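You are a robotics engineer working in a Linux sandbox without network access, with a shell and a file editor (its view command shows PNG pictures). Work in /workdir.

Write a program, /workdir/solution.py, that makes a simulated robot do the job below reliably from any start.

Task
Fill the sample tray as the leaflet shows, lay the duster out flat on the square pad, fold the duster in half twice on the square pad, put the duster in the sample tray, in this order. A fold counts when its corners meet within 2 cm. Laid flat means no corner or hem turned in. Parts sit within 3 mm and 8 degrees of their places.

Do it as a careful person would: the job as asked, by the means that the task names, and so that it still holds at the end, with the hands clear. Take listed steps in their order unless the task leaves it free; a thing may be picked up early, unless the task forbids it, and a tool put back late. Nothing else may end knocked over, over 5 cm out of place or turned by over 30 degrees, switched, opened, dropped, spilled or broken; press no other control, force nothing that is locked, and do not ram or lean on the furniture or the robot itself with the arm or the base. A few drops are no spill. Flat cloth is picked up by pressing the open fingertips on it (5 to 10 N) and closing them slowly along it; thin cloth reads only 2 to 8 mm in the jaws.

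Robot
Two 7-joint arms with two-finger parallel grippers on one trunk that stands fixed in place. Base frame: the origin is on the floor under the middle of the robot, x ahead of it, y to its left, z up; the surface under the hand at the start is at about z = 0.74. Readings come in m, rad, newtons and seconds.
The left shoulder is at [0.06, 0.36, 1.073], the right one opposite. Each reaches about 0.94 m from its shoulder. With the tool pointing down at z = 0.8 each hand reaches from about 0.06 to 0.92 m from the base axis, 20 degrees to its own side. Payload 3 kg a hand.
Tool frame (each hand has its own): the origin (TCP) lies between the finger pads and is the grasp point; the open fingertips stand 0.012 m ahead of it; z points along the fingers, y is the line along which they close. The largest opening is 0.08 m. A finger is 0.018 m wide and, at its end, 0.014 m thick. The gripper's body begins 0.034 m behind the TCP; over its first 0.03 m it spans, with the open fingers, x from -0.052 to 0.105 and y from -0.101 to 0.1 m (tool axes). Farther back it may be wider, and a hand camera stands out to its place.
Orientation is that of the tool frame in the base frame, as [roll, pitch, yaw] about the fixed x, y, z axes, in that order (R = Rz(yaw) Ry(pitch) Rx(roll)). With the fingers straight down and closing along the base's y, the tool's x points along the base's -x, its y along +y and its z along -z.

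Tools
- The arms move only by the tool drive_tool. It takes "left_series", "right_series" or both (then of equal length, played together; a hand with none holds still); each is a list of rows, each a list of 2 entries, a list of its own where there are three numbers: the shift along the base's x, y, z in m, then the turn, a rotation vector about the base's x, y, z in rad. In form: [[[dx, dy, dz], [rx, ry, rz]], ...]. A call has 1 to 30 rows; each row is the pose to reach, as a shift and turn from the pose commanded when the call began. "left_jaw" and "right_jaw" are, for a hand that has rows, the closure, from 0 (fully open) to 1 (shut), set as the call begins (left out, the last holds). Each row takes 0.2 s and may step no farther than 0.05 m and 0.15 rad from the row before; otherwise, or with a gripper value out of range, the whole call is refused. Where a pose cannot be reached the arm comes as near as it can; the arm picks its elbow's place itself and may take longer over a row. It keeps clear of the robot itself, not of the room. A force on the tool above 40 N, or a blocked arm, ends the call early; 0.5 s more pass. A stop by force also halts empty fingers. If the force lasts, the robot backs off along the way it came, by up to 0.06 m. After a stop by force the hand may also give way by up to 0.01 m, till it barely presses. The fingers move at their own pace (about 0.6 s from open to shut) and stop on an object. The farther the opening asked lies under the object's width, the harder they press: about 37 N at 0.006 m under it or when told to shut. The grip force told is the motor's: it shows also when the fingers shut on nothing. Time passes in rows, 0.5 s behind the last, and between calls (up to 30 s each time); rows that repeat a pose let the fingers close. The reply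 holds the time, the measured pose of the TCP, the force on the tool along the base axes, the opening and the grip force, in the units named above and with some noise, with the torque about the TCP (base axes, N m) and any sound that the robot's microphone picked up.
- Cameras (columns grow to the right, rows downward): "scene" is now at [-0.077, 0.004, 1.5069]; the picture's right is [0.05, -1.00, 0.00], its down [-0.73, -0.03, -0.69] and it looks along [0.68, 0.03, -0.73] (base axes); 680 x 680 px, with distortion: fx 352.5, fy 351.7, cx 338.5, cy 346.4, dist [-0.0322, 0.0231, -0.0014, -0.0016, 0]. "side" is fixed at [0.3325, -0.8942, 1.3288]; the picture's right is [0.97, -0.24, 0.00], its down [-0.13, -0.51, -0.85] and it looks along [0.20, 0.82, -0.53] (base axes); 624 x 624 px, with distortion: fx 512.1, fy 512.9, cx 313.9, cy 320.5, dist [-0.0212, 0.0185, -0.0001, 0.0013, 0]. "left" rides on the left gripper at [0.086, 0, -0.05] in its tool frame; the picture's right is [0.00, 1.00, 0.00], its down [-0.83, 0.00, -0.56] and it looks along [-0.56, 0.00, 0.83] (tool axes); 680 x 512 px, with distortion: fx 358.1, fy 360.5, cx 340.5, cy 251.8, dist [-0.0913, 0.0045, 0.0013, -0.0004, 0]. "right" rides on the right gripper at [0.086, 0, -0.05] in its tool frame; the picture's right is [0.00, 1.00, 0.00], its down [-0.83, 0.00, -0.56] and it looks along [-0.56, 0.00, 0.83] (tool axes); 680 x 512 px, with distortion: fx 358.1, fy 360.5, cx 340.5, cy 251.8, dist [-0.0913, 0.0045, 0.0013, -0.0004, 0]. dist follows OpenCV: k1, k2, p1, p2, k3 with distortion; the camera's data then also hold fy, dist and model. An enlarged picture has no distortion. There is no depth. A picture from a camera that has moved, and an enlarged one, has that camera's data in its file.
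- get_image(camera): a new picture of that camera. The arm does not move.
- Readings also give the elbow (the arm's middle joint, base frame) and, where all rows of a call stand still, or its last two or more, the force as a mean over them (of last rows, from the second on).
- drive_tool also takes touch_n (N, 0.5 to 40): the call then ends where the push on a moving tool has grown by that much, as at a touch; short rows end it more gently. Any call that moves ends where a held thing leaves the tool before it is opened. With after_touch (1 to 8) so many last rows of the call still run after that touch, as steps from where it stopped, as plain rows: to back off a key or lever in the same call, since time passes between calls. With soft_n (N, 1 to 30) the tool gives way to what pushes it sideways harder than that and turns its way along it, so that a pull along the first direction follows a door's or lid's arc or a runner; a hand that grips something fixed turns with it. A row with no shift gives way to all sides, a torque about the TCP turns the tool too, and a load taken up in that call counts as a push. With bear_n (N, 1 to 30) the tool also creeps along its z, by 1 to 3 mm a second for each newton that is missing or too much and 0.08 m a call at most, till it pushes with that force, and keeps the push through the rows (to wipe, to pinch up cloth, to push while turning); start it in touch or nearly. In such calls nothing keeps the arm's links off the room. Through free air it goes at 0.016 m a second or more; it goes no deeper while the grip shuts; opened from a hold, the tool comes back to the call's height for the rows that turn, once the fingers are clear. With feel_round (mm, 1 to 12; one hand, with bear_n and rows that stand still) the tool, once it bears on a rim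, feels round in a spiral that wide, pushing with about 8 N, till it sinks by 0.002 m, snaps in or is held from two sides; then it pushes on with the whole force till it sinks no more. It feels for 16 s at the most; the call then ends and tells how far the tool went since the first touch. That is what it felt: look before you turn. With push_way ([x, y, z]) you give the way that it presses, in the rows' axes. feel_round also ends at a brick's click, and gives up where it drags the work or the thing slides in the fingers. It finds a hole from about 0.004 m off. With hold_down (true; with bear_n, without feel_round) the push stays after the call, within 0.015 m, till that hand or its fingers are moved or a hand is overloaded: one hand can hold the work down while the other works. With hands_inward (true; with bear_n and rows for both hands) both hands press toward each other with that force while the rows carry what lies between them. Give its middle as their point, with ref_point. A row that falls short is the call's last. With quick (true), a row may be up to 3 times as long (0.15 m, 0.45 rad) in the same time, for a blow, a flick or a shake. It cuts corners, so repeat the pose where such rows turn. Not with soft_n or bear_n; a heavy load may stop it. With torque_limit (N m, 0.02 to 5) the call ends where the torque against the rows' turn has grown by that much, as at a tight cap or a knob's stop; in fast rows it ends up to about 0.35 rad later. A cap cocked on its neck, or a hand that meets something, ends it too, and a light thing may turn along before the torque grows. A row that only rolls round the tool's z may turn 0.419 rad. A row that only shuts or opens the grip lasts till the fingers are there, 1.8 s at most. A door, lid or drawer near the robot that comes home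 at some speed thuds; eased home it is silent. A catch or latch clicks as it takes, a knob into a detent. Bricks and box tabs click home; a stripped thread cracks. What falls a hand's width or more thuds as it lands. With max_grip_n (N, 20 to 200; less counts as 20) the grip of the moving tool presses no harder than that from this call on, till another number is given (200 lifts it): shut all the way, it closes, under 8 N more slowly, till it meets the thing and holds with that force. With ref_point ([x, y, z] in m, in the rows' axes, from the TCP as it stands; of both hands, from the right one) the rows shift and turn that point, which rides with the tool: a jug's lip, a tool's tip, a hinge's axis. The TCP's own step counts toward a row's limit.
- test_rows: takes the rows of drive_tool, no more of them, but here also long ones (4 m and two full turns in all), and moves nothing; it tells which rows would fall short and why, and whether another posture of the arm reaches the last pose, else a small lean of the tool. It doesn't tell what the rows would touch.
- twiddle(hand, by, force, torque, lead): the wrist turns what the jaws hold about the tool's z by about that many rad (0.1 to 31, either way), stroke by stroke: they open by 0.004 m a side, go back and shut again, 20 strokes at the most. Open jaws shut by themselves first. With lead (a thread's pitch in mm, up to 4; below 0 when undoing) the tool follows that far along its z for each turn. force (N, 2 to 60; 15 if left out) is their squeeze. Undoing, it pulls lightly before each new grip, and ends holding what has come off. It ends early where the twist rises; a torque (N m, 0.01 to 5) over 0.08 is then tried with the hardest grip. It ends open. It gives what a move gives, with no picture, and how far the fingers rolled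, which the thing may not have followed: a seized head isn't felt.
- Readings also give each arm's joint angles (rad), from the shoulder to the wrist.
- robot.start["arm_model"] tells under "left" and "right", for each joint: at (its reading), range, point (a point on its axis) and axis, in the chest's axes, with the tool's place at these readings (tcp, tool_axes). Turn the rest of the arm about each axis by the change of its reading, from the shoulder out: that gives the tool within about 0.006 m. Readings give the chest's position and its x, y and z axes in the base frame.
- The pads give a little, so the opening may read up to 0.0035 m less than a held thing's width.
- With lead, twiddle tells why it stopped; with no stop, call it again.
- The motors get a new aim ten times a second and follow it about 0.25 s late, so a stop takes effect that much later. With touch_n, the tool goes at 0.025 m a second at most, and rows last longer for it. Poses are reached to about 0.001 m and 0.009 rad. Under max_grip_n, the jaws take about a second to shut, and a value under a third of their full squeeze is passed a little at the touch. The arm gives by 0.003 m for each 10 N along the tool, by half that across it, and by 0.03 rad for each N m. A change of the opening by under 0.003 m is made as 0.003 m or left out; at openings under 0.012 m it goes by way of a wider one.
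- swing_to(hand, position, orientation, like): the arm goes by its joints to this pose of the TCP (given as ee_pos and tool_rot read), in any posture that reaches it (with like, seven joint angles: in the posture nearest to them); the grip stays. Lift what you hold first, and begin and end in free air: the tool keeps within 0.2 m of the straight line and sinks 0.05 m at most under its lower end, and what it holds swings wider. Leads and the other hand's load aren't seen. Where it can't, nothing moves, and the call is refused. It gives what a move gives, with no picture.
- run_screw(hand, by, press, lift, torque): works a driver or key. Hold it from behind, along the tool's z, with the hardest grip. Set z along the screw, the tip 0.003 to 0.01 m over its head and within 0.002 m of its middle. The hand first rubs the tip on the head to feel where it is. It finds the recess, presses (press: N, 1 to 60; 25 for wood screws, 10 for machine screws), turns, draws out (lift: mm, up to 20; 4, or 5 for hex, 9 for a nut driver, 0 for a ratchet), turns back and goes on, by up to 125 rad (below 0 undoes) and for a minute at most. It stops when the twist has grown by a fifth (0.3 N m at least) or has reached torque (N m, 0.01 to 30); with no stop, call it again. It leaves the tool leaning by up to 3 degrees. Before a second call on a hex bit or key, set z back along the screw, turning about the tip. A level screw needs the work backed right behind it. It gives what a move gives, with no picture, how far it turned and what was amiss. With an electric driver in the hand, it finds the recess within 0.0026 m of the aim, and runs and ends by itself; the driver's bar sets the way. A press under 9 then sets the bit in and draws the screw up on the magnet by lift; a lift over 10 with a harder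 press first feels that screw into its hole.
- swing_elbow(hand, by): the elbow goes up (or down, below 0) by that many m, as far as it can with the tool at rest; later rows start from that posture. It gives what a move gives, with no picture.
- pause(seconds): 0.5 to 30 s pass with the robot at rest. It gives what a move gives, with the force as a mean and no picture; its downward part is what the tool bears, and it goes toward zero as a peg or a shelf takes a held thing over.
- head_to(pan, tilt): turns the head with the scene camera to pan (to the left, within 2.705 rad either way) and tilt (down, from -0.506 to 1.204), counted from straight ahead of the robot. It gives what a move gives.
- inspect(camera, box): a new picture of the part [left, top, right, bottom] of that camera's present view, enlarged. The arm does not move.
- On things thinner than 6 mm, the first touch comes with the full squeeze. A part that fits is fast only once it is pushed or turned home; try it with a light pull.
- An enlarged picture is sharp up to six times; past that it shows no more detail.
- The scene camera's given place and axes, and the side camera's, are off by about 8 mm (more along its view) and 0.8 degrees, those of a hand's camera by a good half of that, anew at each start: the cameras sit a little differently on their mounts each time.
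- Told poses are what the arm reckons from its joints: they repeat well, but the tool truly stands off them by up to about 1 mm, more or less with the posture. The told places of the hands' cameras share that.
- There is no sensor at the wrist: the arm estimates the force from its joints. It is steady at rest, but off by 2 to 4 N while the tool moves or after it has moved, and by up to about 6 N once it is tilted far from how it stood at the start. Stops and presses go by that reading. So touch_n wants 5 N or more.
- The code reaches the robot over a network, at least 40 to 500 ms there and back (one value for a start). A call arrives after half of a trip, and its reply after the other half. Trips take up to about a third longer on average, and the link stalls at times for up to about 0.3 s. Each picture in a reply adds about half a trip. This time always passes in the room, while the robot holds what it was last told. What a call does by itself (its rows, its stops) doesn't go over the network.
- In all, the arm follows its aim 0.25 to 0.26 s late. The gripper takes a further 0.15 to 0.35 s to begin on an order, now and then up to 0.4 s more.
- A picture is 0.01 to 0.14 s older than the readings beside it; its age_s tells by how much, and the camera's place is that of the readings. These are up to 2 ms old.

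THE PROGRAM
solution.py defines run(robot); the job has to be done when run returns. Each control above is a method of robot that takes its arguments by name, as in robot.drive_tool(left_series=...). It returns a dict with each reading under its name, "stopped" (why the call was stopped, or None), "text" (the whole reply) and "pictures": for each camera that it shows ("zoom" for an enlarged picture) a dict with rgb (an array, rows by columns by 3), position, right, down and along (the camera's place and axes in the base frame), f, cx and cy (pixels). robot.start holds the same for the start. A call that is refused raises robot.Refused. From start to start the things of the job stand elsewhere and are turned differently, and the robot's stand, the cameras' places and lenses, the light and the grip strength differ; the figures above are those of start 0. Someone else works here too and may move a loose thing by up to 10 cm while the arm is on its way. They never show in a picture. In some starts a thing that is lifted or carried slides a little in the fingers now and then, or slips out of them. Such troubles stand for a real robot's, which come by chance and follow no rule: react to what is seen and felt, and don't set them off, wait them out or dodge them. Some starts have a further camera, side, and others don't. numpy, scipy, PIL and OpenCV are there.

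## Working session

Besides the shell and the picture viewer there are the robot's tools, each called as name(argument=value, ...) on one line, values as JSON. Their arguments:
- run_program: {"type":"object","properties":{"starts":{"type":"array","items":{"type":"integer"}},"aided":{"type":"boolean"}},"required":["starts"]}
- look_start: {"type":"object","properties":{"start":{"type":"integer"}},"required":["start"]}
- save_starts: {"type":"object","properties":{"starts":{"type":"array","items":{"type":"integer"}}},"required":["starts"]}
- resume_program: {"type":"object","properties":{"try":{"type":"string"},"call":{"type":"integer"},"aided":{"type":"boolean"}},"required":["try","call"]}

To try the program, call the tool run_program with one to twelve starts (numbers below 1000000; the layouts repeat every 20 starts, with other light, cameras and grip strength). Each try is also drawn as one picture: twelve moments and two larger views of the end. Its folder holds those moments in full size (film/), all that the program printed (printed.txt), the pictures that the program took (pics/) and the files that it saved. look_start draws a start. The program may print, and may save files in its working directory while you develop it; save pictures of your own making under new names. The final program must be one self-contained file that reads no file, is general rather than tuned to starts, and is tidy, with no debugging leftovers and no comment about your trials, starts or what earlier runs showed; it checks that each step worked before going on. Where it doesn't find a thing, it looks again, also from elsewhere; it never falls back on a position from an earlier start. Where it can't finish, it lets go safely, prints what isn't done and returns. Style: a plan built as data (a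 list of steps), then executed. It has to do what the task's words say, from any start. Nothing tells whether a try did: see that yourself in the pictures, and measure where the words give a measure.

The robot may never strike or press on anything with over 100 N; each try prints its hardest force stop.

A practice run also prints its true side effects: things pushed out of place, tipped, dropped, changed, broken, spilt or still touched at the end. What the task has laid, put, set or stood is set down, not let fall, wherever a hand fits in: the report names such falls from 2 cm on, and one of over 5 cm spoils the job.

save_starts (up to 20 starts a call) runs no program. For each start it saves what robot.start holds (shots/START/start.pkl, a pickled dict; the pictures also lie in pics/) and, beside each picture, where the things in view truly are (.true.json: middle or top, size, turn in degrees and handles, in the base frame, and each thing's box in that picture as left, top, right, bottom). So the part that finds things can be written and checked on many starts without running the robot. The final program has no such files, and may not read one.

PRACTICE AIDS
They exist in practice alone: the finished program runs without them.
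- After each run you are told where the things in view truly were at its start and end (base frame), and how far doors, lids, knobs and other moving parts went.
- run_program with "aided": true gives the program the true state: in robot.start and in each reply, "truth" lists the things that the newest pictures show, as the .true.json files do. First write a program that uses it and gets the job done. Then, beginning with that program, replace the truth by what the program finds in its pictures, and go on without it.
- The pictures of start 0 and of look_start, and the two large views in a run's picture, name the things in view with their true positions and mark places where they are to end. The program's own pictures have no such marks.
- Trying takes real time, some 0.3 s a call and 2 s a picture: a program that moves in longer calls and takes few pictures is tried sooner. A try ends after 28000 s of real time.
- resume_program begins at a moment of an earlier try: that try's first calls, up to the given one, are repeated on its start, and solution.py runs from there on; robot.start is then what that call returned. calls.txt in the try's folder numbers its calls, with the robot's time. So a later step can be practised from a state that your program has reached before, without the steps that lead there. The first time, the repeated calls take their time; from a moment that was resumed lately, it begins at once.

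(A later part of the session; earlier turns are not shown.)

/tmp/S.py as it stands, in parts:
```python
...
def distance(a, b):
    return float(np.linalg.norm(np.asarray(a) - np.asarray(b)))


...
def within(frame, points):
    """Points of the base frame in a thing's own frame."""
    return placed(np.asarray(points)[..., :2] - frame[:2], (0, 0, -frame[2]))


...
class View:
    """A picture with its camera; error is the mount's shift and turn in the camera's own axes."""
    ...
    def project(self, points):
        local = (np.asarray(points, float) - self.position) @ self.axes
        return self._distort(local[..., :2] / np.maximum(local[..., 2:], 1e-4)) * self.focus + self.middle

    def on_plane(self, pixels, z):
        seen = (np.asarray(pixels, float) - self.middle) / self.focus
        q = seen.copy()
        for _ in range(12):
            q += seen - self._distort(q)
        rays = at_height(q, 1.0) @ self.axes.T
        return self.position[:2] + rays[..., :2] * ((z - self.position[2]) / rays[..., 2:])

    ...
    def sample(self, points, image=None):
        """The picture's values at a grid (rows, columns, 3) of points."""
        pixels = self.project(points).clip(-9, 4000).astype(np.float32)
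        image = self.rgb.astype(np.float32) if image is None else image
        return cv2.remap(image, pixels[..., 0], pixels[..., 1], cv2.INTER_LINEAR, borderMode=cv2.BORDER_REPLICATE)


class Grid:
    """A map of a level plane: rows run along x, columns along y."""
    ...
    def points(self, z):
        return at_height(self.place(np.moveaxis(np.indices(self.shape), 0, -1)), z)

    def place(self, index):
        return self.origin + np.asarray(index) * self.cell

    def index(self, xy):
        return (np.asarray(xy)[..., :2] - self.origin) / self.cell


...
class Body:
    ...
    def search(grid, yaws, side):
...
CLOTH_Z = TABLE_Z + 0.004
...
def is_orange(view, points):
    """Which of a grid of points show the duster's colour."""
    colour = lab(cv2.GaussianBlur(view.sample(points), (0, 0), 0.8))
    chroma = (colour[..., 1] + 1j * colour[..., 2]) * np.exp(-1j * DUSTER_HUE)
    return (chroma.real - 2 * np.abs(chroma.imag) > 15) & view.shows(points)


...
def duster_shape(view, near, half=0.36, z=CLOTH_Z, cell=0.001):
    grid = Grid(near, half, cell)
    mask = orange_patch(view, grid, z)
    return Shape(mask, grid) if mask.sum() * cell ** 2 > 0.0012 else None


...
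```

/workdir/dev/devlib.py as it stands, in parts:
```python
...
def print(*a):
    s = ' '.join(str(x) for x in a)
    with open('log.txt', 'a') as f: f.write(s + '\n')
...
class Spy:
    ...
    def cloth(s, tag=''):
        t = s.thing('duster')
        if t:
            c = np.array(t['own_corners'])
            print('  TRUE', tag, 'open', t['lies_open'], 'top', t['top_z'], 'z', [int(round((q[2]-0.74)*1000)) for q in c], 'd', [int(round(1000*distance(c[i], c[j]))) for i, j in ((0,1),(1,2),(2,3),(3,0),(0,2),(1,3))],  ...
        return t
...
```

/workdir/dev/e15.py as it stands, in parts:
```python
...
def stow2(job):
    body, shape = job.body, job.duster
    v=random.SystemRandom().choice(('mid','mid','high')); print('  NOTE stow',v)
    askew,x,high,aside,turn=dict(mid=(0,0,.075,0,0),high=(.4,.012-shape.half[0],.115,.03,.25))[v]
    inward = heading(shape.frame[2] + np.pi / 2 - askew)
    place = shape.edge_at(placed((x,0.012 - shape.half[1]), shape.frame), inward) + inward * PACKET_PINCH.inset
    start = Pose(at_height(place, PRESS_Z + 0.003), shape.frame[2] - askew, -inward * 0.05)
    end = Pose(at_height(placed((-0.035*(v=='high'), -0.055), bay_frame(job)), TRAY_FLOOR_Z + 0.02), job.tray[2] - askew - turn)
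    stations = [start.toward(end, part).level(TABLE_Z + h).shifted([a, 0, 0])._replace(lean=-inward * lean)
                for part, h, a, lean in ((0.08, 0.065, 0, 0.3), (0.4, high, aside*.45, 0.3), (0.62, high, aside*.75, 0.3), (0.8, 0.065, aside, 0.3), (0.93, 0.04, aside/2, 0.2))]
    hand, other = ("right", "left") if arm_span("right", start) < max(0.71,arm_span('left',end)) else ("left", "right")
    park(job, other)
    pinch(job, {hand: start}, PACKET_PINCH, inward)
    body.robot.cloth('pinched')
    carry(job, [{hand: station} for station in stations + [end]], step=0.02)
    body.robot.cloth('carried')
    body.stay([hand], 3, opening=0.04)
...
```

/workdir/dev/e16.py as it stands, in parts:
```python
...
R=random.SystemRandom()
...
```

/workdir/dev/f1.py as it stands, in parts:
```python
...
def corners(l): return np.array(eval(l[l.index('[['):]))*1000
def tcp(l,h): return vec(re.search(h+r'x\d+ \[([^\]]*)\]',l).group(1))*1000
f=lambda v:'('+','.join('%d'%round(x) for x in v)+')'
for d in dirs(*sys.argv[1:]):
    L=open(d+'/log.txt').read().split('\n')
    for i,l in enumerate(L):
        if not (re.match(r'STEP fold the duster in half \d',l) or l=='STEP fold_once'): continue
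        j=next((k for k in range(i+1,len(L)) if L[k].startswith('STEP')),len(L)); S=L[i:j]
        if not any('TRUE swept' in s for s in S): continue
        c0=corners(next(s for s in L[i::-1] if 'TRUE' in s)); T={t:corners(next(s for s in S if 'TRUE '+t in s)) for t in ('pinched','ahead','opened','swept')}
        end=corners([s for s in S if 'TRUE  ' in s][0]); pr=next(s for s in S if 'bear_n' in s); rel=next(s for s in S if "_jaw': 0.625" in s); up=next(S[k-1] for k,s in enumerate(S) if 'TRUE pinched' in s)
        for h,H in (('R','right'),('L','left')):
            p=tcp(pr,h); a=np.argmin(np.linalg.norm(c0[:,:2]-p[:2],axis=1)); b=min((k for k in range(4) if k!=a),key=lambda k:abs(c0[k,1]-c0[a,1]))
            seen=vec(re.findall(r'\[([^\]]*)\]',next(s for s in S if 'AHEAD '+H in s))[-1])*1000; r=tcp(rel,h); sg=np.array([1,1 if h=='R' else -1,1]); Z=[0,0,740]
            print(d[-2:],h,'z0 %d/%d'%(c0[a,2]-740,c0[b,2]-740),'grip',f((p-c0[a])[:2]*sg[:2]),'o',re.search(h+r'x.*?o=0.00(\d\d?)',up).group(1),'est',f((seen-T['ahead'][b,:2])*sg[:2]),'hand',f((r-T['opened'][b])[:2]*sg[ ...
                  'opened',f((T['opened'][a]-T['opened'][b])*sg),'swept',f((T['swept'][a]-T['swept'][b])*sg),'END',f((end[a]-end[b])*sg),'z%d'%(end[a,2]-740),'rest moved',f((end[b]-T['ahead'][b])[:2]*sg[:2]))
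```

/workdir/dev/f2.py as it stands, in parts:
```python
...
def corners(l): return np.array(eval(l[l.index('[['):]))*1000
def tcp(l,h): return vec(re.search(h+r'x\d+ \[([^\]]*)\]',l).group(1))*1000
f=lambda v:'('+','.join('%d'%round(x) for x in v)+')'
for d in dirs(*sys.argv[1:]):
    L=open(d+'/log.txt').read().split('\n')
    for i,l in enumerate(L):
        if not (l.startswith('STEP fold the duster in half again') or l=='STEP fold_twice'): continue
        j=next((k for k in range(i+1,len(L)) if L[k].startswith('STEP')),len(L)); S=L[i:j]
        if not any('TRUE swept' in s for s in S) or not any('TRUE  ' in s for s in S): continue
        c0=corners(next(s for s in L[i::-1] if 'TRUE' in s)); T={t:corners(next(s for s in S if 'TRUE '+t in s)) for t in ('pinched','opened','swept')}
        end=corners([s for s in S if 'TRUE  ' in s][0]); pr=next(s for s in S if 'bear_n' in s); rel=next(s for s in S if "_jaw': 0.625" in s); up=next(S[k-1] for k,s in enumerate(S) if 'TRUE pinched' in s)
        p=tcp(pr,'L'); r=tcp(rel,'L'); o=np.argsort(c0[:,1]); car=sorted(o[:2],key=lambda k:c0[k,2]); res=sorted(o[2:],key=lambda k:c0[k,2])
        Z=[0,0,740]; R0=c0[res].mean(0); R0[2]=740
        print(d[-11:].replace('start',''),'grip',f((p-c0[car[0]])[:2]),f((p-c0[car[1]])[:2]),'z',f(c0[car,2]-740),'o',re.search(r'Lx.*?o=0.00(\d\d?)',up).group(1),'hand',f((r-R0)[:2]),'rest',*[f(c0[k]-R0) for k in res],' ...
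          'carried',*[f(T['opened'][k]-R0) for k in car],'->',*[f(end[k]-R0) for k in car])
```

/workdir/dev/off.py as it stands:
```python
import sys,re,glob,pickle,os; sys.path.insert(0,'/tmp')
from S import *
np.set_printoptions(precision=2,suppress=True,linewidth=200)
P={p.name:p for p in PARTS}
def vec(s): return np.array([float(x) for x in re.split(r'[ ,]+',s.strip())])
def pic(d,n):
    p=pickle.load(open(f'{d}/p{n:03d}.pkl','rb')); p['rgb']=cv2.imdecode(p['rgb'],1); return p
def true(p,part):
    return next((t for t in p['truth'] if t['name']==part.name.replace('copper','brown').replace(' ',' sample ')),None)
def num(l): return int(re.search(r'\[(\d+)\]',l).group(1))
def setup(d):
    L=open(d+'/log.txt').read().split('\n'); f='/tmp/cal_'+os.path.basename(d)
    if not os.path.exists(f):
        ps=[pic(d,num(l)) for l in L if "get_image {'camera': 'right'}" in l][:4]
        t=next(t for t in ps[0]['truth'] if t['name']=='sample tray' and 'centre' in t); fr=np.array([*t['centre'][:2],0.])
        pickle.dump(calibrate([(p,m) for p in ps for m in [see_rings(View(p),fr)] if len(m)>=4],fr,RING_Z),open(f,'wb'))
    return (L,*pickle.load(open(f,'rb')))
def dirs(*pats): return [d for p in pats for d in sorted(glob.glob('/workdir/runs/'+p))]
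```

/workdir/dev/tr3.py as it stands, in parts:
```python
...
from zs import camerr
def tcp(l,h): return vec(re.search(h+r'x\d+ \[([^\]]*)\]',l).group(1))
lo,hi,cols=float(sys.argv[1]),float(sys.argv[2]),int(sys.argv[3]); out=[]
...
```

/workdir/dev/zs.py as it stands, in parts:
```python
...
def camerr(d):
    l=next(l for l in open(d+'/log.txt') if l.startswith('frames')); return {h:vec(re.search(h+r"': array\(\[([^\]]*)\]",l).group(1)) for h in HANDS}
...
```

View /workdir/view/a.png

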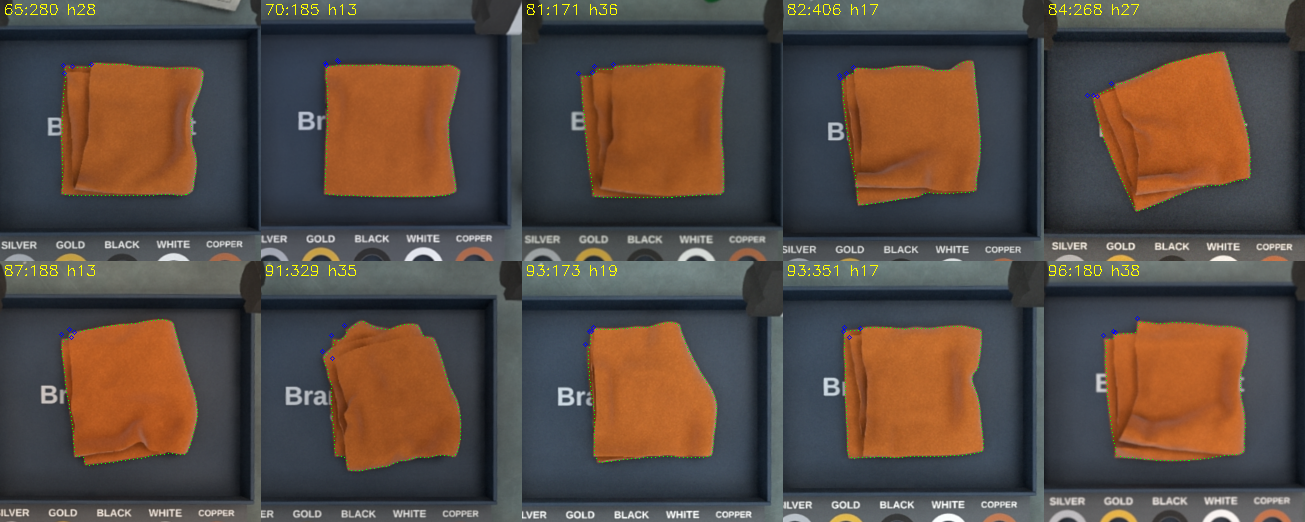

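```bash
cd /workdir/dev; cat > st.py <<'E'
from off import *
def corners(l): return np.array(eval(l[l.index('[['):]))*1000
h=lambda c:max(distance(a[:2],b[:2]) for a in c for b in c)
for d in dirs(*sys.argv[1:]):
    L=open(d+'/log.txt').read().split('\n')
    for i,l in enumerate(L):
        if not (l.startswith('STEP put') or l.startswith('STEP stow')): continue
        j=next((k for k in range(i+1,len(L)) if L[k].startswith('STEP')),len(L)); S=L[i:j]
        if not any('TRUE carried' in s for s in S): continue
        c0=corners(next(s for s in L[i::-1] if 'TRUE' in s)); k1=next(k for k,s in enumerate(S) if 'TRUE pinched' in s); k2=next(k for k,s in enumerate(S) if 'TRUE carried' in s)
        o=lambda s:re.search(r'o=([\d.]+)',s)[1]
        end=[s for s in L[j:j+45] if 'TRUE  ' in s][:1]
        print(d[-11:],*[s[12:] for s in S if 'NOTE stow' in s],re.search(r' ([LR])x',S[k1-1])[1],'o',o(S[k1-2]),o(S[k1-1]),o(S[k2-1]),'z',re.search(r'x\d+ \[([^\]]*)\]',S[k1-2])[1].split()[-1],'h %.0f %.0f %.0f'%(h(c0),h(corners(S[k1])),h(corners(S[k2]))),*['%.0f'%h(corners(e)) for e in end])
E
python st.py '06[0-2]*' '05[7-9]*'; grep -A16 "NOTE stow" ../runs/062_start81/log.txt | cut -c1-200 | head -20
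```

```text
061_start60 L o 0.0043 0.0043 0.0043 z 0.757 h 22 22 20 20
061_start61 R o 0.0052 0.0041 0.0041 z 0.7566 h 22 22 17 16
061_start62 R o 0.0086 0.0086 0.0086 z 0.7567 h 18 18 20 20
061_start63 R o 0.0042 0.0042 0.0042 z 0.7571 h 13 15 15 16
061_start67 R o 0.009 0.0084 0.0084 z 0.7568 h 23 23 18 19
061_start71 R o 0.0033 0.0033 0.0033 z 0.7569 h 17 15 11 12
061_start73 L o 0.0081 0.0075 0.0075 z 0.7568 h 15 16 11 11
061_start76 R o 0.0055 0.0035 0.0035 z 0.7569 h 42 42 52 56
062_start65 mid R o 0.0037 0.0034 0.0036 z 0.7567 h 18 21 28 29
062_start70 mid R o 0.0077 0.0072 0.007 z 0.7566 h 14 15 13 13
062_start81 mid R o 0.0068 0.0068 0.007 z 0.757 h 15 17 37 36
062_start82 high R o 0.0033 0.003 0.003 z 0.7567 h 10 11 16 18
062_start84 high R o 0.0043 0.0042 0.0042 z 0.7569 h 9 8 26 28
062_start87 high R o 0.0064 0.0053 0.0053 z 0.7571 h 12 11 13 15
062_start87 mid R o 0.0053 0.0052 0.0053 z 0.7588 h 28 30 36
062_start91 high R o 0.0036 0.0036 0.0036 z 0.7578 h 48 45 36 37
062_start93 high L o 0.0055 0.0055 0.0053 z 0.7567 h 13 13 16 16
062_start93 mid L o 0.0037 0.0035 0.0035 z 0.7569 h 14 13 18 17
062_start96 mid R o 0.004 0.0037 0.0037 z 0.757 h 16 15 38 39
/058_start9 R o 0.0083 0.008 0.0081 z 0.7571 h 16 18 20 21
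  NOTE stow mid
   [147] t=311.9 drive_tool {'right_jaw': 0.425} Rx14 [0.5806, 0.2216, 0.8082] F[-0.7, -1.0, -0.5] o=0.046/0.0
   [148] t=313.6 drive_tool {} Rx4 [0.5809, 0.221, 0.7631] F[-0.8, -0.2, 4.0] o=0.046/0.0
   [149] t=315.8 drive_tool {'bear_n': 9} Rx7 [0.5811, 0.2219, 0.7561] F[0.4, -0.7, 7.2] o=0.046/0.2
   [150] t=317.1 drive_tool {'bear_n': 9, 'right_jaw': np.float64(0.51)} Rx2 [0.5816, 0.2251, 0.7562] F[0.1, -2.5, 6.7] o=0.0387/0.1
   [151] t=318.9 drive_tool {'bear_n': 9, 'right_jaw': np.float64(0.595)} Rx2 [0.5822, 0.229, 0.7563] F[0.7, -2.5, 8.0] o=0.0325/0.1
   [152] t=320.8 drive_tool {'bear_n': 9, 'right_jaw': np.float64(0.68)} Rx2 [0.5825, 0.2333, 0.7564] F[0.2, -2.7, 9.8] o=0.0257/0.0
   [153] t=322.7 drive_tool {'bear_n': 9, 'right_jaw': np.float64(0.765)} Rx2 [0.5827, 0.2361, 0.7566] F[-0.2, -3.0, 10.2] o=0.0187/0.0
   [154] t=324.4 drive_tool {'bear_n': 9, 'right_jaw': np.float64(0.85)} Rx2 [0.5828, 0.2392, 0.7567] F[0.4, -1.4, 7.8] o=0.0112/3.6
   [155] t=325.7 drive_tool {'bear_n': 9, 'right_jaw': 1.0} Rx2 [0.5831, 0.2431, 0.757] F[0.8, -2.7, 9.3] o=0.0068/22.8
   [156] t=327.2 drive_tool {'right_jaw': 1.0} Rx3 [0.5813, 0.2431, 0.7643] F[1.2, -0.7, 1.5] o=0.0068/22.4
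  TRUE pinched open 0.22 top 0.775 z [3, 8, 12, 6] d [15, 17, 13, 10, 10, 11] h17 [[0.647, 0.338, 0.743], [0.648, 0.324, 0.748], [0.648, 0.341, 0.752], [0.655, 0.332, 0.746]]
   [157] t=333.8 drive_tool {} Rx25 [0.5674, -0.1656, 0.7646] F[1.6, 0.5, 2.9] o=0.007/22.9
  TRUE carried open 0.25 top 0.778 z [6, 10, 16, 9] d [37, 23, 9, 18, 18, 19] h37 [[0.621, -0.043, 0.746], [0.629, -0.079, 0.75], [0.621, -0.058, 0.756], [0.627, -0.06, 0.749]]
   [158] t=336.4 drive_tool {'right_jaw': 0.5} Rx3 [0.5675, -0.1655, 0.7649] F[-1.0, 0.5, 1.1] o=0.0398/0.1
STEP settle the duster in the tray 158
   [159] t=337.8 drive_tool {} Rx2 [0.5671, -0.1657, 0.8094] F[1.9, -1.9, 0.5] o=0.0398/0.0
```

```bash
cd /workdir/dev; cat fd.py fe.py off.py zs.py; cat tr2.py
```

```text
# collect (before, after) overhead shapes with truth for every fold
from off import *
from zs import camerr
def corners(l): return np.array(eval(l[l.index('[['):]))
def err(d):
    try: return camerr(d)
    except StopIteration:
        s=d.split('start')[1]
        for o in sorted(glob.glob('/workdir/runs/*_start'+s),reverse=True):
            try: return camerr(o)
            except Exception: pass
out=[]
for d in dirs(*sys.argv[1:]):
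    if not os.path.exists(d+'/log.txt'): continue
    L=open(d+'/log.txt').read().split('\n'); st=None; last=None; E=None
    for i,l in enumerate(L):
        if l.startswith('STEP'): st=2 if ('half again' in l or 'fold_twice' in l) else 1 if ('in half' in l or 'fold_once' in l) else 3 if ('settle' in l) else 0; first=True
        m=re.match(r'  SHAPE \[(\d+)\]',l)
        if m and 'TRUE' in L[i+1]:
            cur=(int(m[1]),corners(L[i+1]))
            if st in (1,2) and first and last or st==3:
                E=E or err(d)
                def sh(n,c,z):
                    while not os.path.exists(f'{d}/p{n:03d}.pkl'): n-=1
                    p=pic(d,n); v=View(p,E[p['cam']]); s=duster_shape(v,c.mean(0)[:2],0.3,z); s.cam=v.position; s.n=n; return s
                try: out.append(dict(d=d[-11:].strip('/'),st=st,b=sh(*last,CLOTH_Z) if st<3 else None,cb=last[1],a=sh(*cur,CLOTH_Z if st<3 else TRAY_FLOOR_Z+.012),ca=cur[1]))
                except Exception as e: print(d,e)
            first=False; last=cur
pickle.dump(out,open('/tmp/folds.pkl','wb')); print(Counter(o['st'] for o in out), Counter(o['d'][:3] for o in out if o['st']==1))
from off import *
D=pickle.load(open('/tmp/folds.pkl','rb')); f=lambda v:'('+','.join('%3d'%round(1000*x) for x in v)+')'
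def near(c,p): return int(np.argmin(np.linalg.norm(c[:,:2]-p,axis=1)))
R=[]
for o in D:
    if o['st']!=1: continue
    b,a=o['b'],o['a']; s=o['d']
    if abs(2*a.half-STRIP).max()>.04 or max(distance(a.tips[i].place,b.tips[i].place) for i in (1,2))>.03: continue
    for c,r,sg in ((0,1,-1),(3,2,1)):
        ic,ir=near(o['cb'],b.tips[c].place),near(o['cb'],b.tips[r].place)
        W=lambda p:within(b.frame,p)*[1,sg]
        true=W(o['ca'][ic])-W(o['ca'][ir]); rest=W(b.tips[r].place); car=W(b.tips[c].place)
        P=W(a.points); near_side=P[(P[:,1]>car[1]-.05)&(P[:,1]<car[1]-.015)]
        fold=np.median(near_side[near_side[:,0]<.05][:,0]); end=P[np.linalg.norm(P-rest,axis=1)<.035]
        Pb=W(b.points); endb=Pb[np.linalg.norm(Pb-rest,axis=1)<.035]
        R.append([*true,2*fold-car[0]-rest[0],*(end.max(0)-endb.max(0)),end[:,0].max()-fold,fold,*(W(o['ca'][ir])-W(o['cb'][ir]))])
        s+=f" | true{f(true)} mir{f(R[-1][2:3])} prot{f(R[-1][3:5])} len{f(R[-1][5:6])} restmoved{f(R[-1][7:])}"
    print(s.replace('_start',' '))
R=np.array(R)*1000
for cols in ([2],[6],[2,3],[6,3],[5]):
    A=np.c_[R[:,cols],np.ones(len(R))]; k=np.linalg.lstsq(A,R[:,0],rcond=None)[0]; print(cols,k,(A@k-R[:,0]).std(),R[:,0].std())
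import sys,re,glob,pickle,os; sys.path.insert(0,'/tmp')
from S import *
np.set_printoptions(precision=2,suppress=True,linewidth=200)
P={p.name:p for p in PARTS}
def vec(s): return np.array([float(x) for x in re.split(r'[ ,]+',s.strip())])
def pic(d,n):
    p=pickle.load(open(f'{d}/p{n:03d}.pkl','rb')); p['rgb']=cv2.imdecode(p['rgb'],1); return p
def true(p,part):
    return next((t for t in p['truth'] if t['name']==part.name.replace('copper','brown').replace(' ',' sample ')),None)
def num(l): return int(re.search(r'\[(\d+)\]',l).group(1))
def setup(d):
    L=open(d+'/log.txt').read().split('\n'); f='/tmp/cal_'+os.path.basename(d)
    if not os.path.exists(f):
        ps=[pic(d,num(l)) for l in L if "get_image {'camera': 'right'}" in l][:4]
        t=next(t for t in ps[0]['truth'] if t['name']=='sample tray' and 'centre' in t); fr=np.array([*t['centre'][:2],0.])
        pickle.dump(calibrate([(p,m) for p in ps for m in [see_rings(View(p),fr)] if len(m)>=4],fr,RING_Z),open(f,'wb'))
    return (L,*pickle.load(open(f,'rb')))
def dirs(*pats): return [d for p in pats for d in sorted(glob.glob('/workdir/runs/'+p))]
# zs.py stage(1,2,3) cols px globs: raw corner zooms with true corners
from off import *
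def camerr(d):
    l=next(l for l in open(d+'/log.txt') if l.startswith('frames')); return {h:vec(re.search(h+r"': array\(\[([^\]]*)\]",l).group(1)) for h in HANDS}
def zooms(d,stage):
    st=0
    for l in open(d+'/log.txt'):
        if l.startswith('STEP'): st=2 if 'half again' in l else 1 if 'in half' in l else 3
        if l.startswith('  ZOOM') and st==stage: yield int(l.split()[1])
if __name__=='__main__':
    stage,cols,px=map(int,sys.argv[1:4]); ims=[]
    for d in dirs(*sys.argv[4:]):
        for n in zooms(d,stage):
            p=pic(d,n); v=View(p,camerr(d)[p['cam']]); c=np.array(next(t for t in p['truth'] if t['name']=='duster')['own_corners'])
            im=np.ascontiguousarray(p['rgb'][...,::-1])
            for q in c:
                a=v.project(q); cv2.circle(im,tuple(int(x) for x in a),5,(255,0,0),2); cv2.putText(im,'%d'%round((q[2]-.74)*1000),(int(a[0])+8,int(a[1])),0,.8,(255,0,0),2)
            h,w=im.shape[:2]; im=cv2.resize(im[:,(w-h)//2:(w+h)//2],(px,px),interpolation=cv2.INTER_AREA); cv2.putText(im,d[-2:]+':%d'%n,(3,14),0,.5,(0,0,0),1); ims.append(im)
    ims+=[ims[0]*0]*(-len(ims)%cols); cv2.imwrite('../view/a.png',np.vstack([np.hstack(ims[i:i+cols]) for i in range(0,len(ims),cols)]))
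from off import *
from zs import camerr
def tcp(l,h): return vec(re.search(h+r'x\d+ \[([^\]]*)\]',l).group(1))
out=[];ims=[]
for d in dirs(*sys.argv[1:]):
    L=open(d+'/log.txt').read().split('\n'); S=[i for i,l in enumerate(L) if l.startswith('  SHAPE')]
    for a,b in zip(S,S[1:]):
        seg=L[a:b]
        if not any('DO trail' in l for l in seg): continue
        k=next((i for i,l in enumerate(seg) if "get_image {'camera': 'right'}" in l and 'Rx' in seg[i-1] and 'Lx' in seg[i-2] and 'Rx' not in seg[i-2]),None)
        if k is None: continue
        held=tcp(seg[k-2],'L')[:2]; p=pic(d,num(seg[k])); sh=duster_shape(View(p,camerr(d)['right']),held-[0,.2],.25)
        if sh is None: continue
        r=np.linalg.norm(sh.points-held,axis=1); tip=sh.points[r.argmax()]; C=np.array(next(t for t in p['truth'] if t['name']=='duster')['own_corners'])
        st=next((l for l in seg if 'touch_n' in l),None); span=distance(tcp(st,'L'),tcp(st,'R')) if st else 0
        g=np.sort(np.linalg.norm(C[:,:2]-tip,axis=1))
        out.append((round(r.max()*1000),round(span*1000),round(g[0]*1000),round(g[1]*1000),''.join(l[27:40] for l in seg if l.startswith('Laying'))))
for o in sorted(out): print('%d/%d c%d,%d %s'%o)
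```

```bash
cd /workdir/dev; cat tr3.py; python tr3.py 305 400 8 '06[23]*'
```

```text
# overhead pictures of the trails that were let go, with the next pinch
from off import *
from zs import camerr
def tcp(l,h): return vec(re.search(h+r'x\d+ \[([^\]]*)\]',l).group(1))
lo,hi,cols=float(sys.argv[1]),float(sys.argv[2]),int(sys.argv[3]); out=[]
for d in dirs(*sys.argv[4:]):
    L=open(d+'/log.txt').read().split('\n'); T=[i for i,l in enumerate(L) if 'NOTE trail' in l]
    for a,b in zip(T,T[1:]):
        ln=float(L[a].split()[-1])
        if not lo<ln<hi or any('DO ' in l for l in L[a:b]): continue
        k=next(i for i in range(a,b) if L[i].startswith('  SHAPE')); p=pic(d,num(L[k])); v=View(p,camerr(d)[p['cam']]); c=np.array(next(t for t in p['truth'] if t['name']=='duster')['own_corners'])
        g=Grid((c.max(0)+c.min(0))/2,np.array([.11,.2]),.0012); im=np.ascontiguousarray(v.sample(g.points(CLOTH_Z)).astype(np.uint8)[...,::-1])
        for q in c: cv2.circle(im,tuple(int(x) for x in g.index(q)[::-1]),3,(255,0,0),1)
        q=tcp(next(l for l in L[k:b] if 'bear_n' in l),'L'); cv2.circle(im,tuple(int(x) for x in g.index(q)[::-1]),3,(0,255,0),2)
        im=np.ascontiguousarray(im[::-1,::-1]); cv2.putText(im,d[-2:]+':%d %.3f > %s'%(num(L[k]),ln,L[b].split()[-1]),(3,14),0,.5,(0,255,255),1); out.append(im)
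out=out[:30]; out+=[out[0]*0]*(-len(out)%cols); cv2.imwrite('../view/a.png',np.vstack([np.hstack(out[i:i+cols]) for i in range(0,len(out),cols)]))Traceback (most recent call last):
  File "/workdir/dev/tr3.py", line 16, in <module>
    out=out[:30]; out+=[out[0]*0]*(-len(out)%cols); cv2.imwrite('../view/a.png',np.vstack([np.hstack(out[i:i+cols]) for i in range(0,len(out),cols)]))
                        ~~~^^^
IndexError: list index out of range
```

View /workdir/view/a.png

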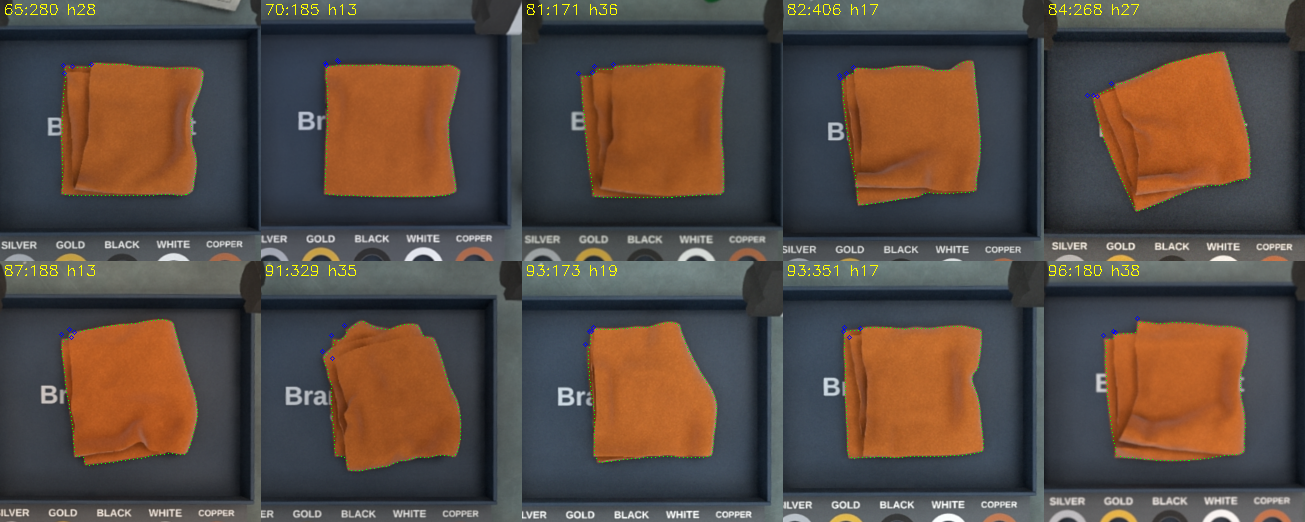

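```bash
cd /workdir/dev; cat > tr4.py <<'E'
# trail pictures (still held) with true corners
from off import *
from zs import camerr
lo,hi,cols=float(sys.argv[1]),float(sys.argv[2]),int(sys.argv[3]); out=[]
for d in dirs(*sys.argv[4:]):
    L=open(d+'/log.txt').read().split('\n')
    for a,l in enumerate(L):
        if 'NOTE trail' not in l or not lo<float(l.split()[-1])<hi: continue
        p=pic(d,num(L[a-1])); v=View(p,camerr(d)[p['cam']]); c=np.array(next(t for t in p['truth'] if t['name']=='duster')['own_corners'])
        held=vec(re.search(r'Lx\d+ \[([^\]]*)\]',next(s for s in L[a::-1] if ' Lx' in s))[1])
        g=Grid(held[:2]-[0,.2],np.array([.09,.165]),.0012); im=np.ascontiguousarray(v.sample(g.points(CLOTH_Z+.004)).astype(np.uint8)[...,::-1])
        for q in c:
            u=tuple(int(x) for x in g.index(v.on_plane(v.project(q),CLOTH_Z+.004))[::-1]); cv2.circle(im,u,3,(255,0,0),1)
        im=np.ascontiguousarray(im[::-1,::-1]); cv2.putText(im,d[-2:]+':%d %s'%(num(L[a-1]),l.split()[-1]),(3,14),0,.45,(0,255,255),1); out.append(im)
print(len(out)); out=out[:int(os.environ.get('N',30))]; out+=[out[0]*0]*(-len(out)%cols); cv2.imwrite('../view/a.png',np.vstack([np.hstack(out[i:i+cols]) for i in range(0,len(out),cols)]))
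E
N=35 python tr4.py .305 .4 5 '06[23]*'
```

```text
17
```

View /workdir/view/a.png

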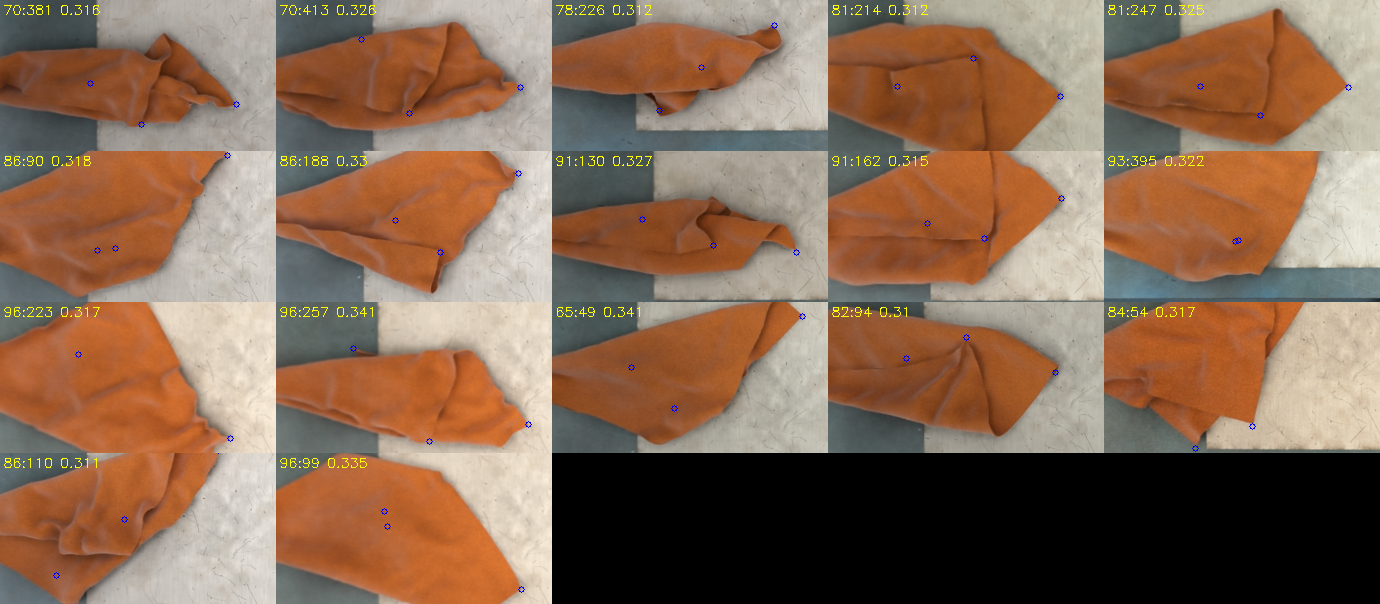

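```bash
cd /workdir/dev; cat > lf.py <<'E'
# compact lay_flat history: action and resulting spread
from off import *
for d in dirs(*sys.argv[1:]):
    s=d[-11:]+': '; on=False; n0=0
    for l in open(d+'/log.txt'):
        if l.startswith('STEP'):
            if on: s+=' =%d\n     '%(int(l.split()[-1])-n0)
            on='lay the' in l; n0=int(l.split()[-1]) if l.split()[-1].isdigit() else 0
        if not on: continue
        if l.startswith('  DO'): s+=' '+dict(trail='T',lay='L').get(l.split()[1],''.join(w[0] for w in l.split()[1].split('_')))
        if 'NOTE trail' in l: s+='(%d)'%(100*float(l.split()[2]))
        if l.startswith('  SHAPE'): s+='.%02d'%min(99,100*float(l.split()[3]))
        if l.startswith('Laying'): s+='!'+l.split(': ')[1].split()[1][:4]
    print(s.rstrip())
E
python lf.py '062*'
```

```text
062_start65: .38 T(24).42 L.85 cl.85.92 cs.92.94 bl.93 ic.93 bs.93 L.95.96 cl.96.97 =176
     .25.20 T(22).35(28).36 T(21).33(27).47 L.76 L!pinc.75 L.77 L.71 T(20).30(26)!pinc.43 T(22).32
062_start69: .37 T(26).45 L.45 T(30).33 L.58 T(25).41 L.46 T(26).41 L.54 T(27).51 L.90 cl.92.94 bl.94 cl.93.94 bl.94 cl.94.94 L.95 cl.95.95 =348
062_start70: .33 T(25).46 L.92.95 cl.96.97 =80
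     .25.21 T(25).35 L.42 T(25).48 T(25).31 T(12).20(11).21(20).31(23).32.32 T(19).30(31).31(22).28(32).39.38 T
062_start78: .39 T(25).48 L.74 L.71 L.74 L.72 T(22).39(22).39(28).37 L.57 T(20).38(19).25(31).28(19).29.29 T(13).24(26).37 L.70 L.68 L.73 L
062_start81: .34 T(23).31!pinc.33 L.94 ic.97 =68
     .27.16 T(21).25(31).49(24).39(32).44.44 T(22).35(27).47 L.92 ic.93.94 cl.94.95 cs.94.95 bl.95 bs.95 L.96 ic.96 =261
     .49 L.45 T(19).28
062_start82: .35 T(23).30(28).47 L.46 T(18).29(21).33(28).46 L!dust.89 cl.95.96 ic.97 cs.96.96 bs.97 ic.97 L.96 ic.96 cl.96.96 cs.96.96 bl.97 =303
     .25.14 T(16).30(30).34 T(13).18
062_start84: .29 T(18).27(21).32(21).42(30).48.49 L.97 ic.97.97 cl.97.98 bl.98 =160
     .26.18 T(23).37(26).40 L.91 cl.92.94 ic.96 cs.95.95 bl.96 bs.96 L.95 ic.95 cl.94.96 bl.96 =238
062_start86: .38 T(26).33 L.61 T(22).39(31).55(17).30(29).43 T(27).37 T(20).22(33).45(19).34(28).44 L.43 T(25).31 T(24).33(28)
062_start87: .45 T(23).30(27).47 L.96 cl.97.98 =83
     .24.19 T(13).17(27).48 L.49 T(26).45 L.71 L.86 cl.91.95 ic.96 =167
062_start91: .39 T(24).32 L.38 T(28).52 T(22).38(32).30(21).38(31).52.52 T(25).44 L.82 cl.94.96 ic.96 =209
     .23.19 T(9).22(22).28(27)
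062_start93: .38 T(25).65 L.95 cl.96.97 =68
     .22.21 T(28).51 L.90 cl.94.95 bl.96 =96
     .26.20 T(11).21(32).49(20).40(29)
062_start96: .35 T(25).56 L.95 cl.96.97 =75
     .27.22 T(16).32(31).57(20).31(34).36.36 T(27).50 L.81 cl.92.95 cs.94.95 bs.95 cs.94.95 bs.95 L.94 cs.94.95 bs.95 cs.95.95 bs.95 cs.95.95 =327
```

```bash
cd /workdir/dev; cat > fl.py <<'E'
# fl.py cols px lo hi globs: overhead looks in lay_flat with spread in range
from off import *
from zs import camerr
cols,px=int(sys.argv[1]),int(sys.argv[2]); lo,hi=float(sys.argv[3]),float(sys.argv[4]); out=[]
for d in dirs(*sys.argv[5:]):
    L=open(d+'/log.txt').read().split('\n'); on=False
    for i,l in enumerate(L):
        if l.startswith('STEP'): on='lay the' in l
        if not(on and l.startswith('  SHAPE') and lo<float(l.split()[3])<hi): continue
        nxt=next((s for s in L[i+1:] if s.startswith(('  DO','STEP','  SHAPE'))),'')
        if nxt.startswith('  SHAPE'): continue
        p=pic(d,num(l)); v=View(p,camerr(d)[p['cam']]); t=next(t for t in p['truth'] if t['name']=='duster'); c=np.array(t['own_corners'])
        g=Grid(c.mean(0),.15,.3/px); im=np.ascontiguousarray(v.sample(g.points(CLOTH_Z)).astype(np.uint8)[...,::-1])
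        for q in c: cv2.circle(im,tuple(int(x) for x in g.index(q)[::-1]),2,(255,0,0),1)
        im=np.ascontiguousarray(im[::-1,::-1])
        for k,s in enumerate((d[-2:]+':%d %s T%.2f'%(num(l),l.split()[3],t['lies_open']),re.search(r'sides (\[.*?\])',l)[1],re.search(r'clean (\[.*?\] n\d+)',l)[1].replace('0.','.').replace(',',''),nxt[5:22])): cv2.putText(im,s,(35,px//2-25+16*k),0,.42,(0,0,0),1)
        out.append(im)
print(len(out)); out=out[::int(os.environ.get('S',1))][:int(os.environ.get('N',30))]; out+=[out[0]*0]*(-len(out)%cols); cv2.imwrite('../view/a.png',np.vstack([np.hstack(out[i:i+cols]) for i in range(0,len(out),cols)]))
E
S=2 python fl.py 6 250 .925 1 062_start96 062_start82 062_start69 062_start81 062_start84 062_start65
```

```text
59
```

View /workdir/view/a.png

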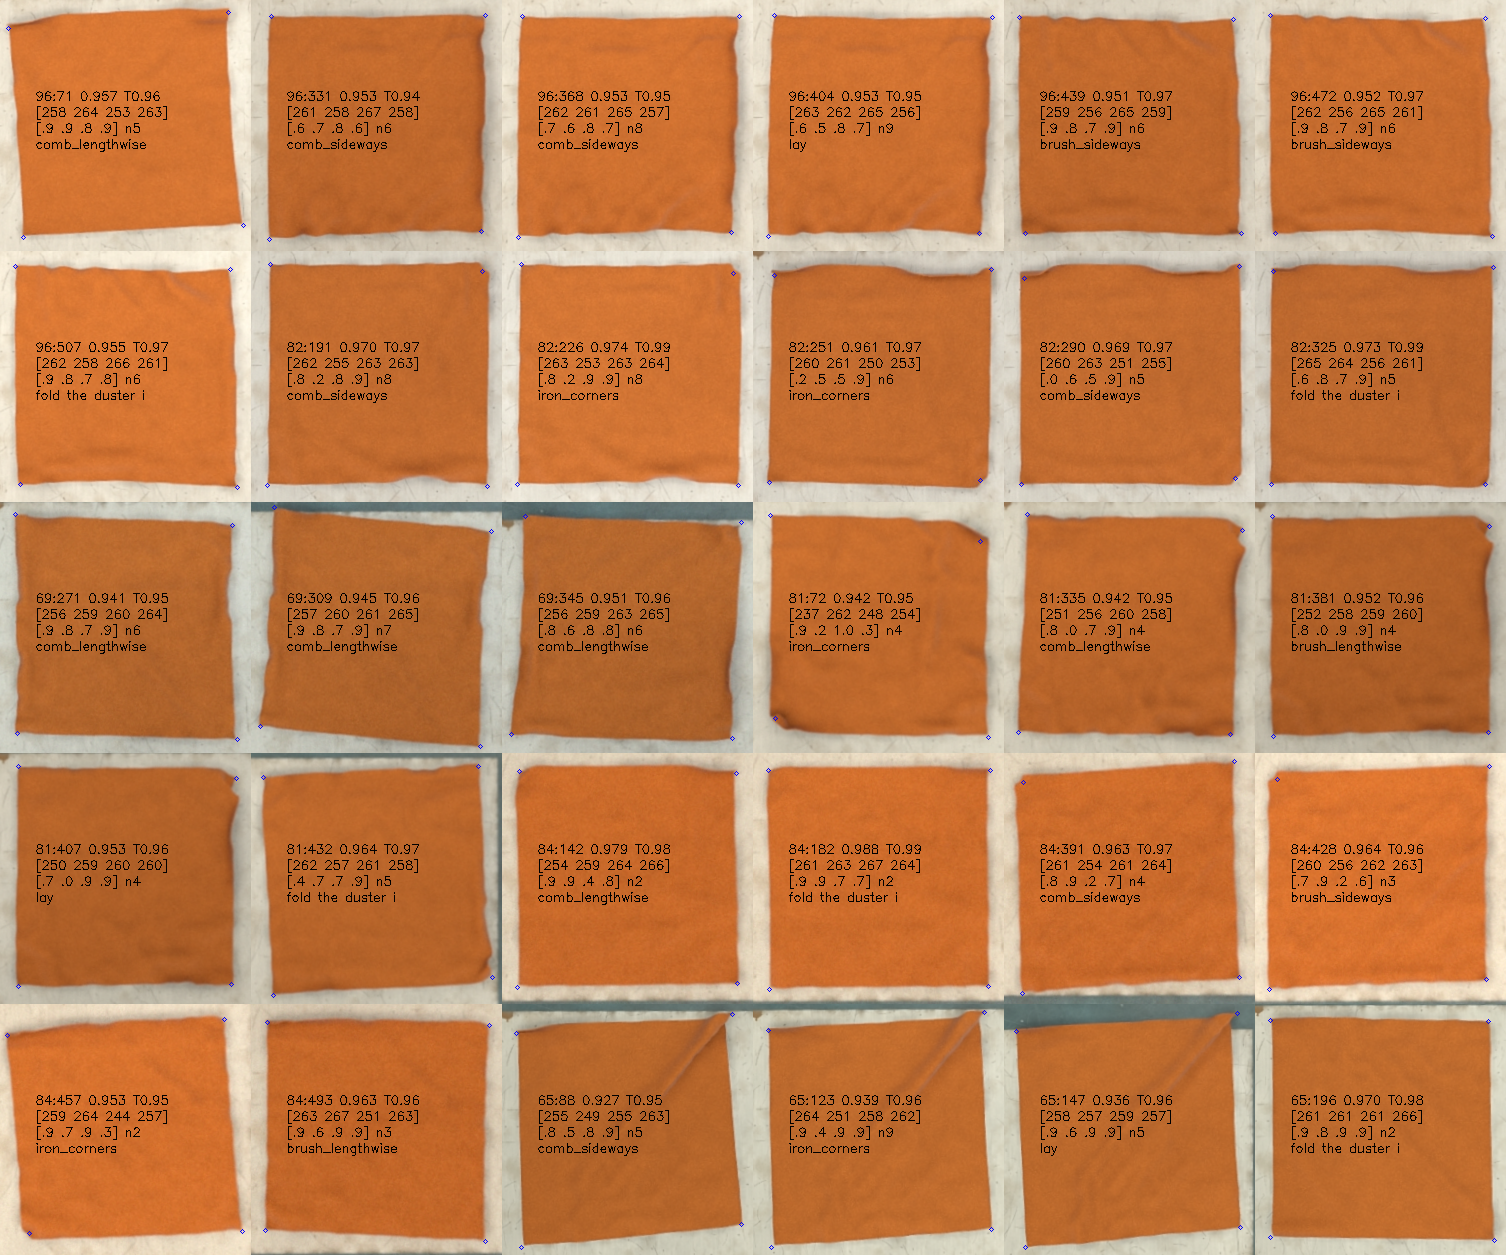

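```bash
cd /workdir/dev; cat > fh.py <<'E'
# fold line at hold (head zoom) against the final offset
from off import *
def corners(l): return np.array(eval(l[l.index('[['):]))
ims=[];R=[]
stage=int(sys.argv[1])
for d in dirs(*sys.argv[2:]):
    L=open(d+'/log.txt').read().split('\n')
    for i,l in enumerate(L):
        if not re.match(r'STEP fold the duster in half \d' if stage==1 else 'STEP fold the duster in half again',l): continue
        j=next((k for k in range(i+1,len(L)) if L[k].startswith('STEP')),len(L)); S=L[i:j]
        if not any('TRUE  ' in s for s in S): continue
        z=[num(s) for s in S if ' inspect ' in s]
        if len(z)<2: continue
        T={t:corners(next(s for s in S if 'TRUE '+t in s)) for t in ('before','held','opened','swept',' ')}
        v0,v1=[View(pic(d,n)) for n in z[:2]]; c=T['before']; s0=duster_shape(v0,c.mean(0)[:2],.22)
        g=Grid(s0.frame,.17,.001); im=np.ascontiguousarray(v1.sample(g.points(CLOTH_Z)).astype(np.uint8)[...,::-1]); m=is_orange(v1,g.points(CLOTH_Z))
        P=within(s0.frame,g.place(np.argwhere(ndimage.binary_opening(m,iterations=2)))); B=within(s0.frame,s0.points); txt=d[-2:]
        near=lambda p:int(np.argmin(np.linalg.norm(c[:,:2]-p,axis=1)))
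        if stage==1:
          for a,b,sg in ((0,1,-1),(3,2,1)):
            sel=lambda Q:Q[abs(Q[:,1]-sg*.10)<.015][:,0]
            n0,f0=np.percentile(sel(B),[10,90]); f=np.percentile(sel(P),1); ia,ib=near(s0.tips[a].place),near(s0.tips[b].place)
            off=lambda t:(within(s0.frame,T[t][ia])-within(s0.frame,T[t][ib]))[0]*1000
            R.append([(2*f-n0-f0)*1000,off(' '),off('held'),T['held'][ia,2]*1000-740,off('opened')]); txt+=' | mir %4.0f end %4.0f held %4.0f z%3.0f opened %4.0f'%tuple(R[-1])
        else:
            for x in (-.04,0,.04):
                sel=lambda Q:Q[abs(Q[:,0]-x)<.012][:,1]
                n0,f0=np.percentile(sel(B),[10,90]); f=np.percentile(sel(P),1); txt+=' mir %4.0f'%((2*f-n0-f0)*1000)
            W=within(s0.frame,c)[:,1]; car=W<0
            for t in ('held','opened',' '): E=within(s0.frame,T[t])[:,1]; txt+=f' {t} '+str(((E[car]-E[~car].mean())*1000).round())
        print(txt); im=np.ascontiguousarray(im[::-1,::-1]); cv2.putText(im,d[-2:],(3,14),0,.5,(0,255,255),1); ims.append(cv2.resize(im,(220,220),interpolation=cv2.INTER_AREA))
if R: R=np.array(R); k=np.polyfit(R[:,0],R[:,1],1); print(k,(np.polyval(k,R[:,0])-R[:,1]).std(),R[:,1].std(),R[:,1].mean())
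cols=7; ims+=[ims[0]*0]*(-len(ims)%cols); cv2.imwrite('../view/a.png',np.vstack([np.hstack(ims[i:i+cols]) for i in range(0,len(ims),cols)]))
E
python fh.py 1 '062*'; cp ../view/a.png ../view/b.png; python fh.py 2 '062*'; python -c "
import cv2,numpy as np; cv2.imwrite('../view/a.png',np.vstack([cv2.imread('../view/b.png'),cv2.imread('../view/a.png')]))"
```

```text
65 | mir   -3 end   -1 held  -12 z 29 opened   -6 | mir   -3 end   -4 held  -39 z 22 opened   -8
69 | mir    4 end   -8 held  -50 z 28 opened  -16 | mir    3 end    2 held  -44 z 33 opened  -14
70 | mir    3 end   -3 held  -27 z 33 opened   -4 | mir    5 end    1 held  -42 z 22 opened  -28
81 | mir   18 end    2 held  -22 z 28 opened   -9 | mir   23 end    8 held  -18 z 33 opened   -5
81 | mir   10 end   -3 held  -44 z 16 opened  -22 | mir   15 end   12 held   -7 z 17 opened   -4
82 | mir   -3 end   -7 held  -42 z 27 opened  -10 | mir   -1 end   -2 held  -16 z 40 opened    1
84 | mir    1 end   -4 held  -27 z 38 opened   -4 | mir    1 end   -0 held  -38 z 28 opened   -3
87 | mir    4 end   -9 held  -30 z 13 opened  -21 | mir   22 end    5 held  -28 z 37 opened  -13
87 | mir   21 end   -6 held  -43 z  8 opened  -19 | mir   20 end   13 held  -25 z 24 opened  -12
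91 | mir   16 end    3 held  -28 z 24 opened  -13 | mir   34 end    5 held  -24 z 35 opened   -8
93 | mir    4 end    1 held  -35 z 22 opened   -2 | mir   30 end   12 held  -47 z 36 opened   -9
93 | mir    4 end   -3 held  -39 z 30 opened   -2 | mir    4 end   -5 held  -35 z 30 opened  -11
96 | mir    2 end   -1 held  -45 z 29 opened   -7 | mir   19 end    2 held  -15 z 42 opened   -1
96 | mir   32 end   23 held  -37 z 42 opened   -4 | mir   17 end   18 held  -32 z 40 opened    1
[ 0.49 -3.44] 5.56081185062562 7.73894076252734 1.8043708701781949
65 mir   -1 mir    1 mir    2 held [-62. -47.] opened [-26. -26.]   [-7. 11.]
69 mir   10 mir    8 mir    6 held [-58. -52.] opened [-40. -29.]   [-5.  1.]
70 mir   12 mir   11 mir   12 held [-53. -48.] opened [3. 8.]   [14. 14.]
81 mir   -2 mir    0 mir   -2 held [-64. -69.] opened [-35. -39.]   [-9.  6.]
82 mir   -3 mir    2 mir    5 held [-49. -58.] opened [-28. -39.]   [-6. -5.]
84 mir    0 mir    1 mir    0 held [-37. -36.] opened [-18. -15.]   [-7.  1.]
87 mir   11 mir   13 mir   17 held [-21. -43.] opened [11.  8.]   [11.  8.]
87 mir   -3 mir   -4 mir   -6 held [-43. -32.] opened [-28. -18.]   [-15.   3.]
91 mir   -2 mir    2 mir   10 held [-38. -53.] opened [-30. -59.]   [23. 19.]
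93 mir   -4 mir   -5 mir   -6 held [-83. -60.] opened [-12.  -6.]   [-6. -3.]
93 mir    5 mir   -1 mir   -2 held [-52. -53.] opened [-27. -28.]   [-9.  2.]
96 mir   -5 mir   -2 mir   -3 held [-66. -62.] opened [-12.   1.]   [-11.   1.]
```

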